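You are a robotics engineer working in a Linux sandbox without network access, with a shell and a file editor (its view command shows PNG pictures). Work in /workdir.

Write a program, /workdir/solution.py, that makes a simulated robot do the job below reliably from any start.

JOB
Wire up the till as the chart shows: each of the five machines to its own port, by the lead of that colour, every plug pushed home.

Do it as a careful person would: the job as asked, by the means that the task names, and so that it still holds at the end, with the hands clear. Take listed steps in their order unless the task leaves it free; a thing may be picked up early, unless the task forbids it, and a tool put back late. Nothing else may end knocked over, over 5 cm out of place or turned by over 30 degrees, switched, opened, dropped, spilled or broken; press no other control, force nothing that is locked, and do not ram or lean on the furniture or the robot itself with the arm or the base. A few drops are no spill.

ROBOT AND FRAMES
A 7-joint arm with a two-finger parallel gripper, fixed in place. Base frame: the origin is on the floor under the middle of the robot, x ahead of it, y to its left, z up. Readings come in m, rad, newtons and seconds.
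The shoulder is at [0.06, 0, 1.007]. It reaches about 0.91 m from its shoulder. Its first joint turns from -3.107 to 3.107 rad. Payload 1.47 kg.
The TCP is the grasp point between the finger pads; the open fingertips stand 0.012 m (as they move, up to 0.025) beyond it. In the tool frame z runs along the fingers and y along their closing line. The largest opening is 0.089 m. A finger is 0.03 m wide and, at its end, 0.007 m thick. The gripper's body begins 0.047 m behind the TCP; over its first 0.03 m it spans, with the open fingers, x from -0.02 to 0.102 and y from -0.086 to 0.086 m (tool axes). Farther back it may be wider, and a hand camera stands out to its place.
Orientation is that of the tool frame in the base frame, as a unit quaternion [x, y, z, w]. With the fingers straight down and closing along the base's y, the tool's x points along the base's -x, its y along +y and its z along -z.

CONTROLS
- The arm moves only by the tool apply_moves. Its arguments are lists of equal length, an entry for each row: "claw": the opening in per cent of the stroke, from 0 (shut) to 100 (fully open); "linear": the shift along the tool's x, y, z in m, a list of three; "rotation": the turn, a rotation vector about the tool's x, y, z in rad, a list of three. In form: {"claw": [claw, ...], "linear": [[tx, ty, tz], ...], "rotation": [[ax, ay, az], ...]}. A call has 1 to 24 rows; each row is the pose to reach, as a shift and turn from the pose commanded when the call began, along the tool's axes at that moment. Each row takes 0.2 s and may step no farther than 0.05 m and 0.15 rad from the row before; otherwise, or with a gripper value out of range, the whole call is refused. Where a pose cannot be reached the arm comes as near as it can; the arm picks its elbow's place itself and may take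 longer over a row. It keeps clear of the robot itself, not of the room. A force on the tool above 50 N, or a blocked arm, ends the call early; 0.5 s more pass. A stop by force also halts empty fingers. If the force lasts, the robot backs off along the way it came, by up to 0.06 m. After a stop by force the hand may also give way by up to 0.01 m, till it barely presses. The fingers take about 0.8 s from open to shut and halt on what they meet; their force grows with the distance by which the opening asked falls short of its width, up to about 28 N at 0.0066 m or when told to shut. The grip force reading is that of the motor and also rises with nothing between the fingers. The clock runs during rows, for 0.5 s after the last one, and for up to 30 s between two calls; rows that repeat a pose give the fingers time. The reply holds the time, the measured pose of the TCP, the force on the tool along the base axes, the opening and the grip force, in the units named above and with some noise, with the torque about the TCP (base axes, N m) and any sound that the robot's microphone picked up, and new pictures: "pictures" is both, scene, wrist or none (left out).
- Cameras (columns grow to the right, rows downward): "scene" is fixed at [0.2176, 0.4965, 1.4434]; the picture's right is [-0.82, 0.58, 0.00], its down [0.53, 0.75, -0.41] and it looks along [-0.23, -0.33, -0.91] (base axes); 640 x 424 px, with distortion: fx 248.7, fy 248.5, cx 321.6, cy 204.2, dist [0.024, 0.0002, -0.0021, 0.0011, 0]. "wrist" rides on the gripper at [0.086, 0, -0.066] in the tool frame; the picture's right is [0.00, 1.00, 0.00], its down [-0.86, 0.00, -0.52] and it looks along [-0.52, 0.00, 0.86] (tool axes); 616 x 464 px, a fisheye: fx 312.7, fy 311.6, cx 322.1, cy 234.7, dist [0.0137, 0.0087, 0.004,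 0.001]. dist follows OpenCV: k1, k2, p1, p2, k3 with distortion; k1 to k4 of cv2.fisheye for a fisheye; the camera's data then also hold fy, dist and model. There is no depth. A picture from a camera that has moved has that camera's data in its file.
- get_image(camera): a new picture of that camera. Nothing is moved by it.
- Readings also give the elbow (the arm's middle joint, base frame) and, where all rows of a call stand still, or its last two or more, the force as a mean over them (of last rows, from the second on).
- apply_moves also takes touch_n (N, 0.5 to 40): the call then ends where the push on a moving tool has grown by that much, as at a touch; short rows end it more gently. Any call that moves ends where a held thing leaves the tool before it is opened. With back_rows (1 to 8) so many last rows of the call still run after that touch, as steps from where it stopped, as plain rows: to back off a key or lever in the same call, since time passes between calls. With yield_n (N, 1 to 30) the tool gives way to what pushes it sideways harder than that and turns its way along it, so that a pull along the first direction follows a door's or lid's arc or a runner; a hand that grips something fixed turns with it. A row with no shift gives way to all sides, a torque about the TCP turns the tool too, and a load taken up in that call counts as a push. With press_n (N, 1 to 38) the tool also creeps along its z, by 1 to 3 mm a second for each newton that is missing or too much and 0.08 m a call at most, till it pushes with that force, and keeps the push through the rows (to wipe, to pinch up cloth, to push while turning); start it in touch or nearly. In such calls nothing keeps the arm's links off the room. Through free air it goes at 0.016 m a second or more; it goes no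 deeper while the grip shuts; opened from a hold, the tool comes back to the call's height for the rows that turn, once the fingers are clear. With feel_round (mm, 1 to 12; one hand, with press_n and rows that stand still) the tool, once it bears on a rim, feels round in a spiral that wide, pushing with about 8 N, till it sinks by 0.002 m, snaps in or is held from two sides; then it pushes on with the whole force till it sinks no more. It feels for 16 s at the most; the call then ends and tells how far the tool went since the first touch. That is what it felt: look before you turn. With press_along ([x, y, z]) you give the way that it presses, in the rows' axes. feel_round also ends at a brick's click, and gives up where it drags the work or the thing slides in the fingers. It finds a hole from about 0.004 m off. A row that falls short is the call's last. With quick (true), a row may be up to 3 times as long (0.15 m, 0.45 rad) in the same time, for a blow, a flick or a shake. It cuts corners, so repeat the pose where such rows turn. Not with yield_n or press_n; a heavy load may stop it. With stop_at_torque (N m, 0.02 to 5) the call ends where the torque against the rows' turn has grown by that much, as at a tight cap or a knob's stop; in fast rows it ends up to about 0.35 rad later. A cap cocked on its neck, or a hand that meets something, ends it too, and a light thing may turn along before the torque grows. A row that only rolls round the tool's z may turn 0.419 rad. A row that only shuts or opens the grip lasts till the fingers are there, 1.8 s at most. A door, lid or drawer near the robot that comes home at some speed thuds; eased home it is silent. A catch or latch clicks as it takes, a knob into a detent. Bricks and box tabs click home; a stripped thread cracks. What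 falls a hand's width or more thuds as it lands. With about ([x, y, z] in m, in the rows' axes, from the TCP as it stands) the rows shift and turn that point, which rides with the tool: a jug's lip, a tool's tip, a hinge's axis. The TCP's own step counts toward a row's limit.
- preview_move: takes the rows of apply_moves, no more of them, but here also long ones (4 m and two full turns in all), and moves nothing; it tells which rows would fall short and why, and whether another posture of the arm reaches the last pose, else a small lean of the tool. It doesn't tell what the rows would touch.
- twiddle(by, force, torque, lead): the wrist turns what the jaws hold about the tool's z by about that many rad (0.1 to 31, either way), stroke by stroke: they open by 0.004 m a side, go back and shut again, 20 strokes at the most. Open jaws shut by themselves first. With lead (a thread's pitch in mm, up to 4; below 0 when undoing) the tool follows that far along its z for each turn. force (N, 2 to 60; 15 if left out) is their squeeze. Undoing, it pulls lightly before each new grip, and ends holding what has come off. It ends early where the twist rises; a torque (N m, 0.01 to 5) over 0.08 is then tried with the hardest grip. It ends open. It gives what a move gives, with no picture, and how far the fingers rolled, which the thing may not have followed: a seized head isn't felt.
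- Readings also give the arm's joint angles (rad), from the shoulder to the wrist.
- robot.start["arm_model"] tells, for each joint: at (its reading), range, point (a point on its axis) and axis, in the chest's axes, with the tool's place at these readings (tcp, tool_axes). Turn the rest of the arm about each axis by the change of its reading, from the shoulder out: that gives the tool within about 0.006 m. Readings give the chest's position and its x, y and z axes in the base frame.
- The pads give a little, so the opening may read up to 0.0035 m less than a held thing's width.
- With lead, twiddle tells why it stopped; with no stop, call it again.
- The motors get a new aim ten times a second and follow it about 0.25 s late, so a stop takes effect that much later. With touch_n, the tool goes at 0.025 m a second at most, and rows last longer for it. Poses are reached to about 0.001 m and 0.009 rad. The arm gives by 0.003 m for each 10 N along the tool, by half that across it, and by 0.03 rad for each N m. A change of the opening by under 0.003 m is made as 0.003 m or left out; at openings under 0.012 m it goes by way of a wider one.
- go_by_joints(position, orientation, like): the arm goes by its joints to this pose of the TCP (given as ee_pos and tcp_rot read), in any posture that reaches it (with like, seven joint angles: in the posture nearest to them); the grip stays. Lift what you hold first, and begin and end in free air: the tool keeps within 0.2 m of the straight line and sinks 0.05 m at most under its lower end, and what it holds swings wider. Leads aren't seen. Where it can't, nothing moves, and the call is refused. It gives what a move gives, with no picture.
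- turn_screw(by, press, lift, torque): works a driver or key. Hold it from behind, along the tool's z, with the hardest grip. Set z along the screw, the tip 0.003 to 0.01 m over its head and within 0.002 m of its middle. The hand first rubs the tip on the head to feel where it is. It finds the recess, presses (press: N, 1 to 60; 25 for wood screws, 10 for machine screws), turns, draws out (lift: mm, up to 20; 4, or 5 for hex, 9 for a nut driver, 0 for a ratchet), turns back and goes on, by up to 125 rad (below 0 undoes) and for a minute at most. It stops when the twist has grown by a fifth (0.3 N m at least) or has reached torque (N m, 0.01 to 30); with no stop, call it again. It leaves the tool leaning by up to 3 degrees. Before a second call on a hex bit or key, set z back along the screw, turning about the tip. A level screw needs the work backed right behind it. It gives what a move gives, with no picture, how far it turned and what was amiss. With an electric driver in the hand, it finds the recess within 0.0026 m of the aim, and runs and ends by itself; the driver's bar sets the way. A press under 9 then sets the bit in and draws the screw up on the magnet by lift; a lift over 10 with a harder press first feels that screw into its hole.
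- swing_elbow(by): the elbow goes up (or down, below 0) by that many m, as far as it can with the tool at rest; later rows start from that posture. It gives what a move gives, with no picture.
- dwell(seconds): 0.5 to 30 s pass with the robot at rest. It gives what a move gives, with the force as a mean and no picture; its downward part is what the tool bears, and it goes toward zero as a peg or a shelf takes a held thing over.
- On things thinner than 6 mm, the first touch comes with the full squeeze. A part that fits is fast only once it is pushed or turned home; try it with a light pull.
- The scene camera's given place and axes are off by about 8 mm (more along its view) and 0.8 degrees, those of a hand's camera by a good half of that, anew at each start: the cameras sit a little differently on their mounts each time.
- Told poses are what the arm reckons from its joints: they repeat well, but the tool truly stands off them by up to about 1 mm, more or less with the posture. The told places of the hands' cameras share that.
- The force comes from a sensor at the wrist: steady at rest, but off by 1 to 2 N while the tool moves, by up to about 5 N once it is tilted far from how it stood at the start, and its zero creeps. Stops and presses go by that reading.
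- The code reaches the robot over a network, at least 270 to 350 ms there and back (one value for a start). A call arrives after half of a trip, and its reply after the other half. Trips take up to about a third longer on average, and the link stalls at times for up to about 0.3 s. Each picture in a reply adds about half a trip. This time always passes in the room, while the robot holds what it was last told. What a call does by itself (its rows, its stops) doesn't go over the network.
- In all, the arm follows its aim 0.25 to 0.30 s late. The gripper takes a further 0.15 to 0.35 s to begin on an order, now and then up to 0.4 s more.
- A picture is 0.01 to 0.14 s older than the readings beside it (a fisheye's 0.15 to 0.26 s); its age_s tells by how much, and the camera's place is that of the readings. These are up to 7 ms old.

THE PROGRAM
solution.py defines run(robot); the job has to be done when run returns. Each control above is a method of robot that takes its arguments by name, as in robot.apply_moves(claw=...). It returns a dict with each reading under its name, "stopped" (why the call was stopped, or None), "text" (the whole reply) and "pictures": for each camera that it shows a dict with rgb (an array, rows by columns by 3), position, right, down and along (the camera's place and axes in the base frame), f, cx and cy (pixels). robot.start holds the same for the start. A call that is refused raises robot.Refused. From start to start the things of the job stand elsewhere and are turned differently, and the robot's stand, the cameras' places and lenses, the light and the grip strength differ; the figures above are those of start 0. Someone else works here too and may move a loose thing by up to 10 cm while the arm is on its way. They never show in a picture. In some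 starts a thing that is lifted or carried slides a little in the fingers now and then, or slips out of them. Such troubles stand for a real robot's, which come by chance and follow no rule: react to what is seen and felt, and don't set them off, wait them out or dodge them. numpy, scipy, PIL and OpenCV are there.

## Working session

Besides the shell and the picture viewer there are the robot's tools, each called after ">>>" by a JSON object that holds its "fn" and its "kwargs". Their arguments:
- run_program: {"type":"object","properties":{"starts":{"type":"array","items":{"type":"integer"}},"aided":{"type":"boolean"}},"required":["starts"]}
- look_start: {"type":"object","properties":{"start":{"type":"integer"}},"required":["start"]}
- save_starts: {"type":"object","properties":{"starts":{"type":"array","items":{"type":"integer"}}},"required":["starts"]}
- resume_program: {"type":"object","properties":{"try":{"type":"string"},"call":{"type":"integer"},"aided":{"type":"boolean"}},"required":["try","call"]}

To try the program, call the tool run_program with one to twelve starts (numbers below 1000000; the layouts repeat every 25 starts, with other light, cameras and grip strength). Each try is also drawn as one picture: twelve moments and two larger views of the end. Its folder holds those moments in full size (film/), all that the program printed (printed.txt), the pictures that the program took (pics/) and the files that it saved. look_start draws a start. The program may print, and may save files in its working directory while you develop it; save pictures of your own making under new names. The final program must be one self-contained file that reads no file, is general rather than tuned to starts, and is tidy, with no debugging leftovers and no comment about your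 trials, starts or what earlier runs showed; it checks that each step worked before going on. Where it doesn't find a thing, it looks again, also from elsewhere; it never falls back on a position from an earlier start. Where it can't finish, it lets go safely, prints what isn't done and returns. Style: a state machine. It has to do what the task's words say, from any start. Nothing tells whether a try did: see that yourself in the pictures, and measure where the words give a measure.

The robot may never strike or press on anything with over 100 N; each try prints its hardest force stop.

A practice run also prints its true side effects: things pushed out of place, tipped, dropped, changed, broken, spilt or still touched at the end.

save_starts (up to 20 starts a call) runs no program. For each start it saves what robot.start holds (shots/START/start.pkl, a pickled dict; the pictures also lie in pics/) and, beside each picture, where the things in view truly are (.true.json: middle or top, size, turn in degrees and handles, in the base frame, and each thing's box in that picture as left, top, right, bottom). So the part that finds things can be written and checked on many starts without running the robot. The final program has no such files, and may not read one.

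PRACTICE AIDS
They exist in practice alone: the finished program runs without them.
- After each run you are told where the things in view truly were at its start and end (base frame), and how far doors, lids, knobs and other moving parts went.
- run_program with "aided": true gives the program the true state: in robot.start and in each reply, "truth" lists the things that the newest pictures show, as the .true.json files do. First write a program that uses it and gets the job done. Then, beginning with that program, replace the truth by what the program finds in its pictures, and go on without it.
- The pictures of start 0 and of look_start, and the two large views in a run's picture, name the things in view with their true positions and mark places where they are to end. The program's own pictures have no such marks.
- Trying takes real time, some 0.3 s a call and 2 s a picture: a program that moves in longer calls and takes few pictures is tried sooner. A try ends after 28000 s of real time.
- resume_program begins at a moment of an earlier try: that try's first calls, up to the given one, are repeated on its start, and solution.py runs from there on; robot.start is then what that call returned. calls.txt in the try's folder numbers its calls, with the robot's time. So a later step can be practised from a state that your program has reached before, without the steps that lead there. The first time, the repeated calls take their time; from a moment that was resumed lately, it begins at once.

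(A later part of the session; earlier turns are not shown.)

View /workdir/v/a.png

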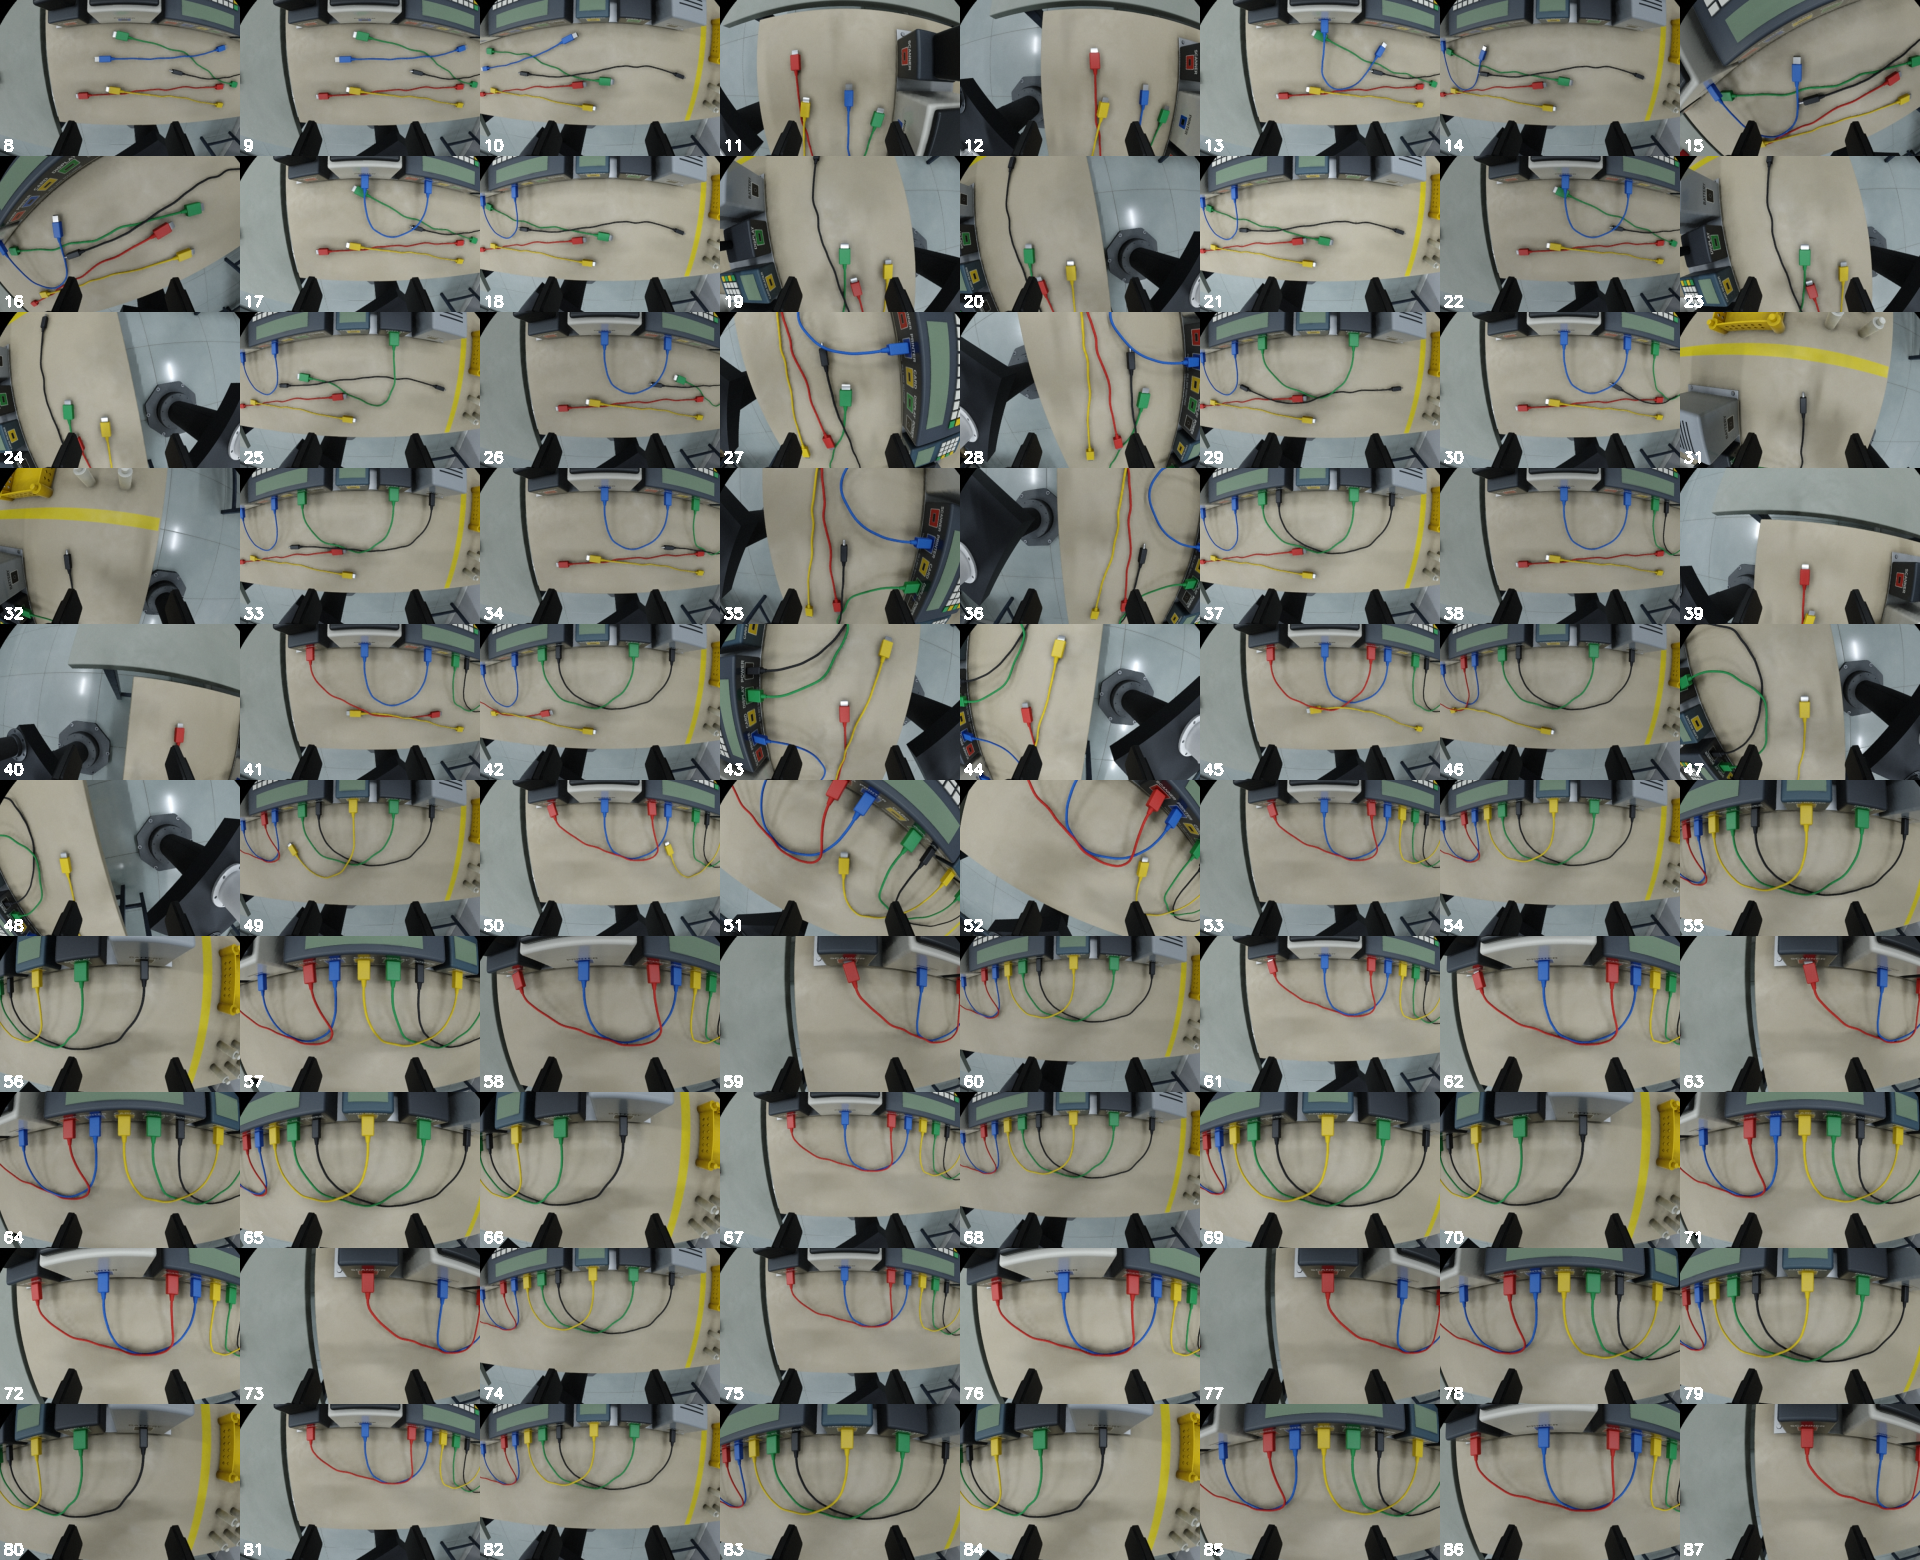

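View /workdir/v/b.png

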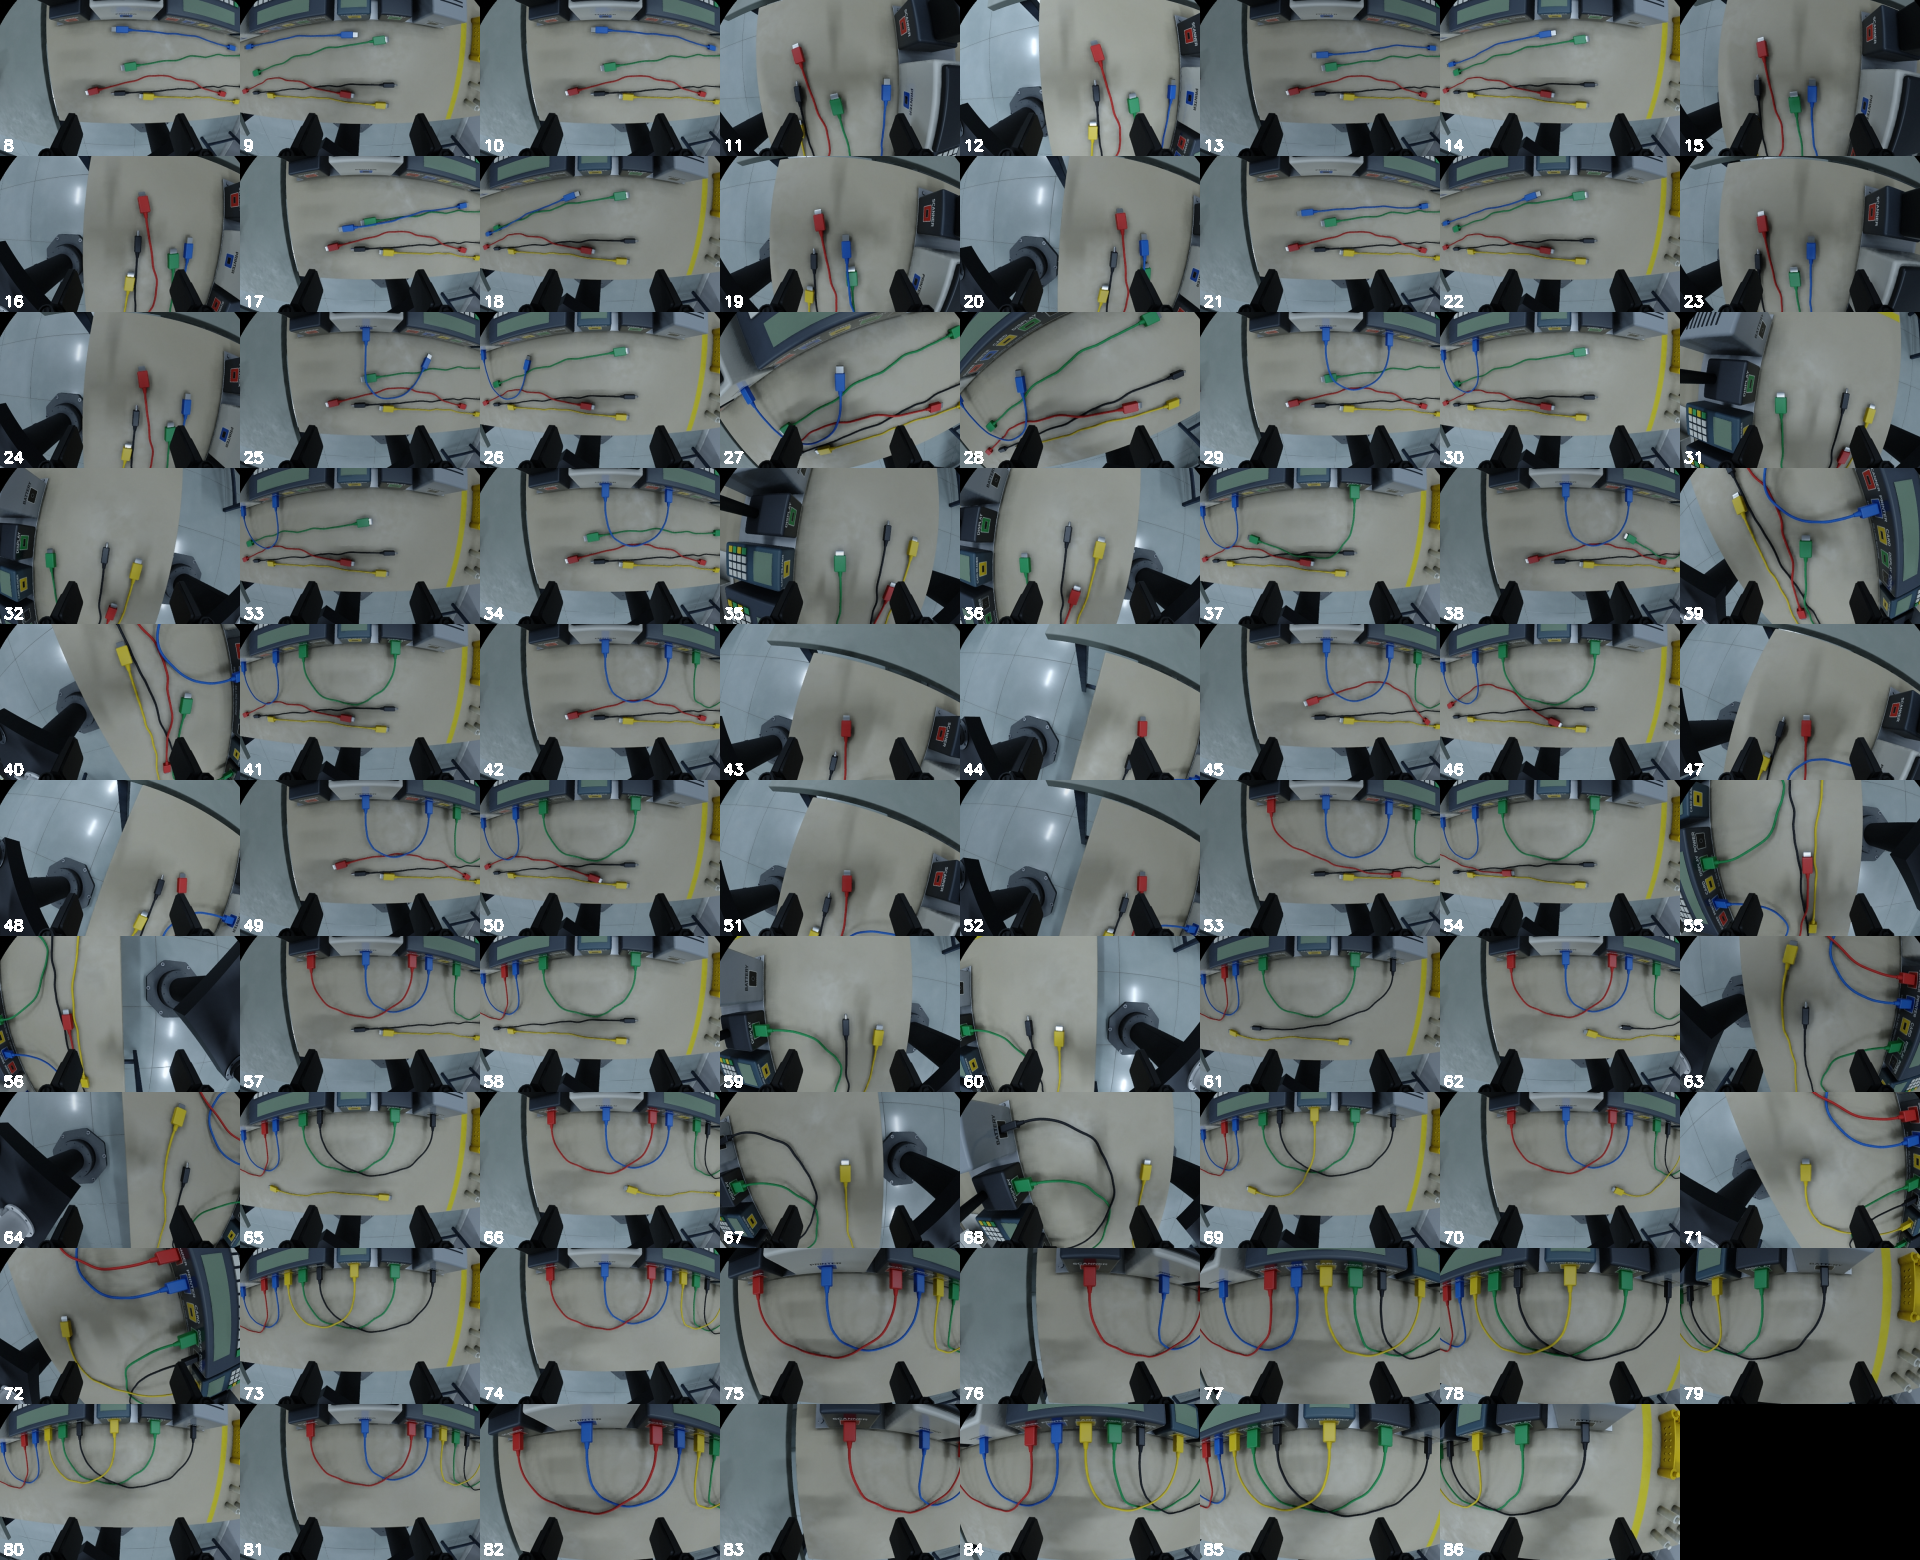

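```bash
cd /workdir && cmp solution.py old/final_047.py && echo unchanged && python -c "import ast;ast.parse(open('solution.py').read());print('parses')" && wc -l solution.py && grep -nE "open\(|pickle|truth|imwrite|np\.load|np\.save" solution.py; grep -n "print(" solution.py
```

```text
unchanged
parses
1151 solution.py
1139:            print(f"Not done: the {port.colour} lead is not home in the {port.machine}.")
1141:            print("All five machines are wired to the till.")
```

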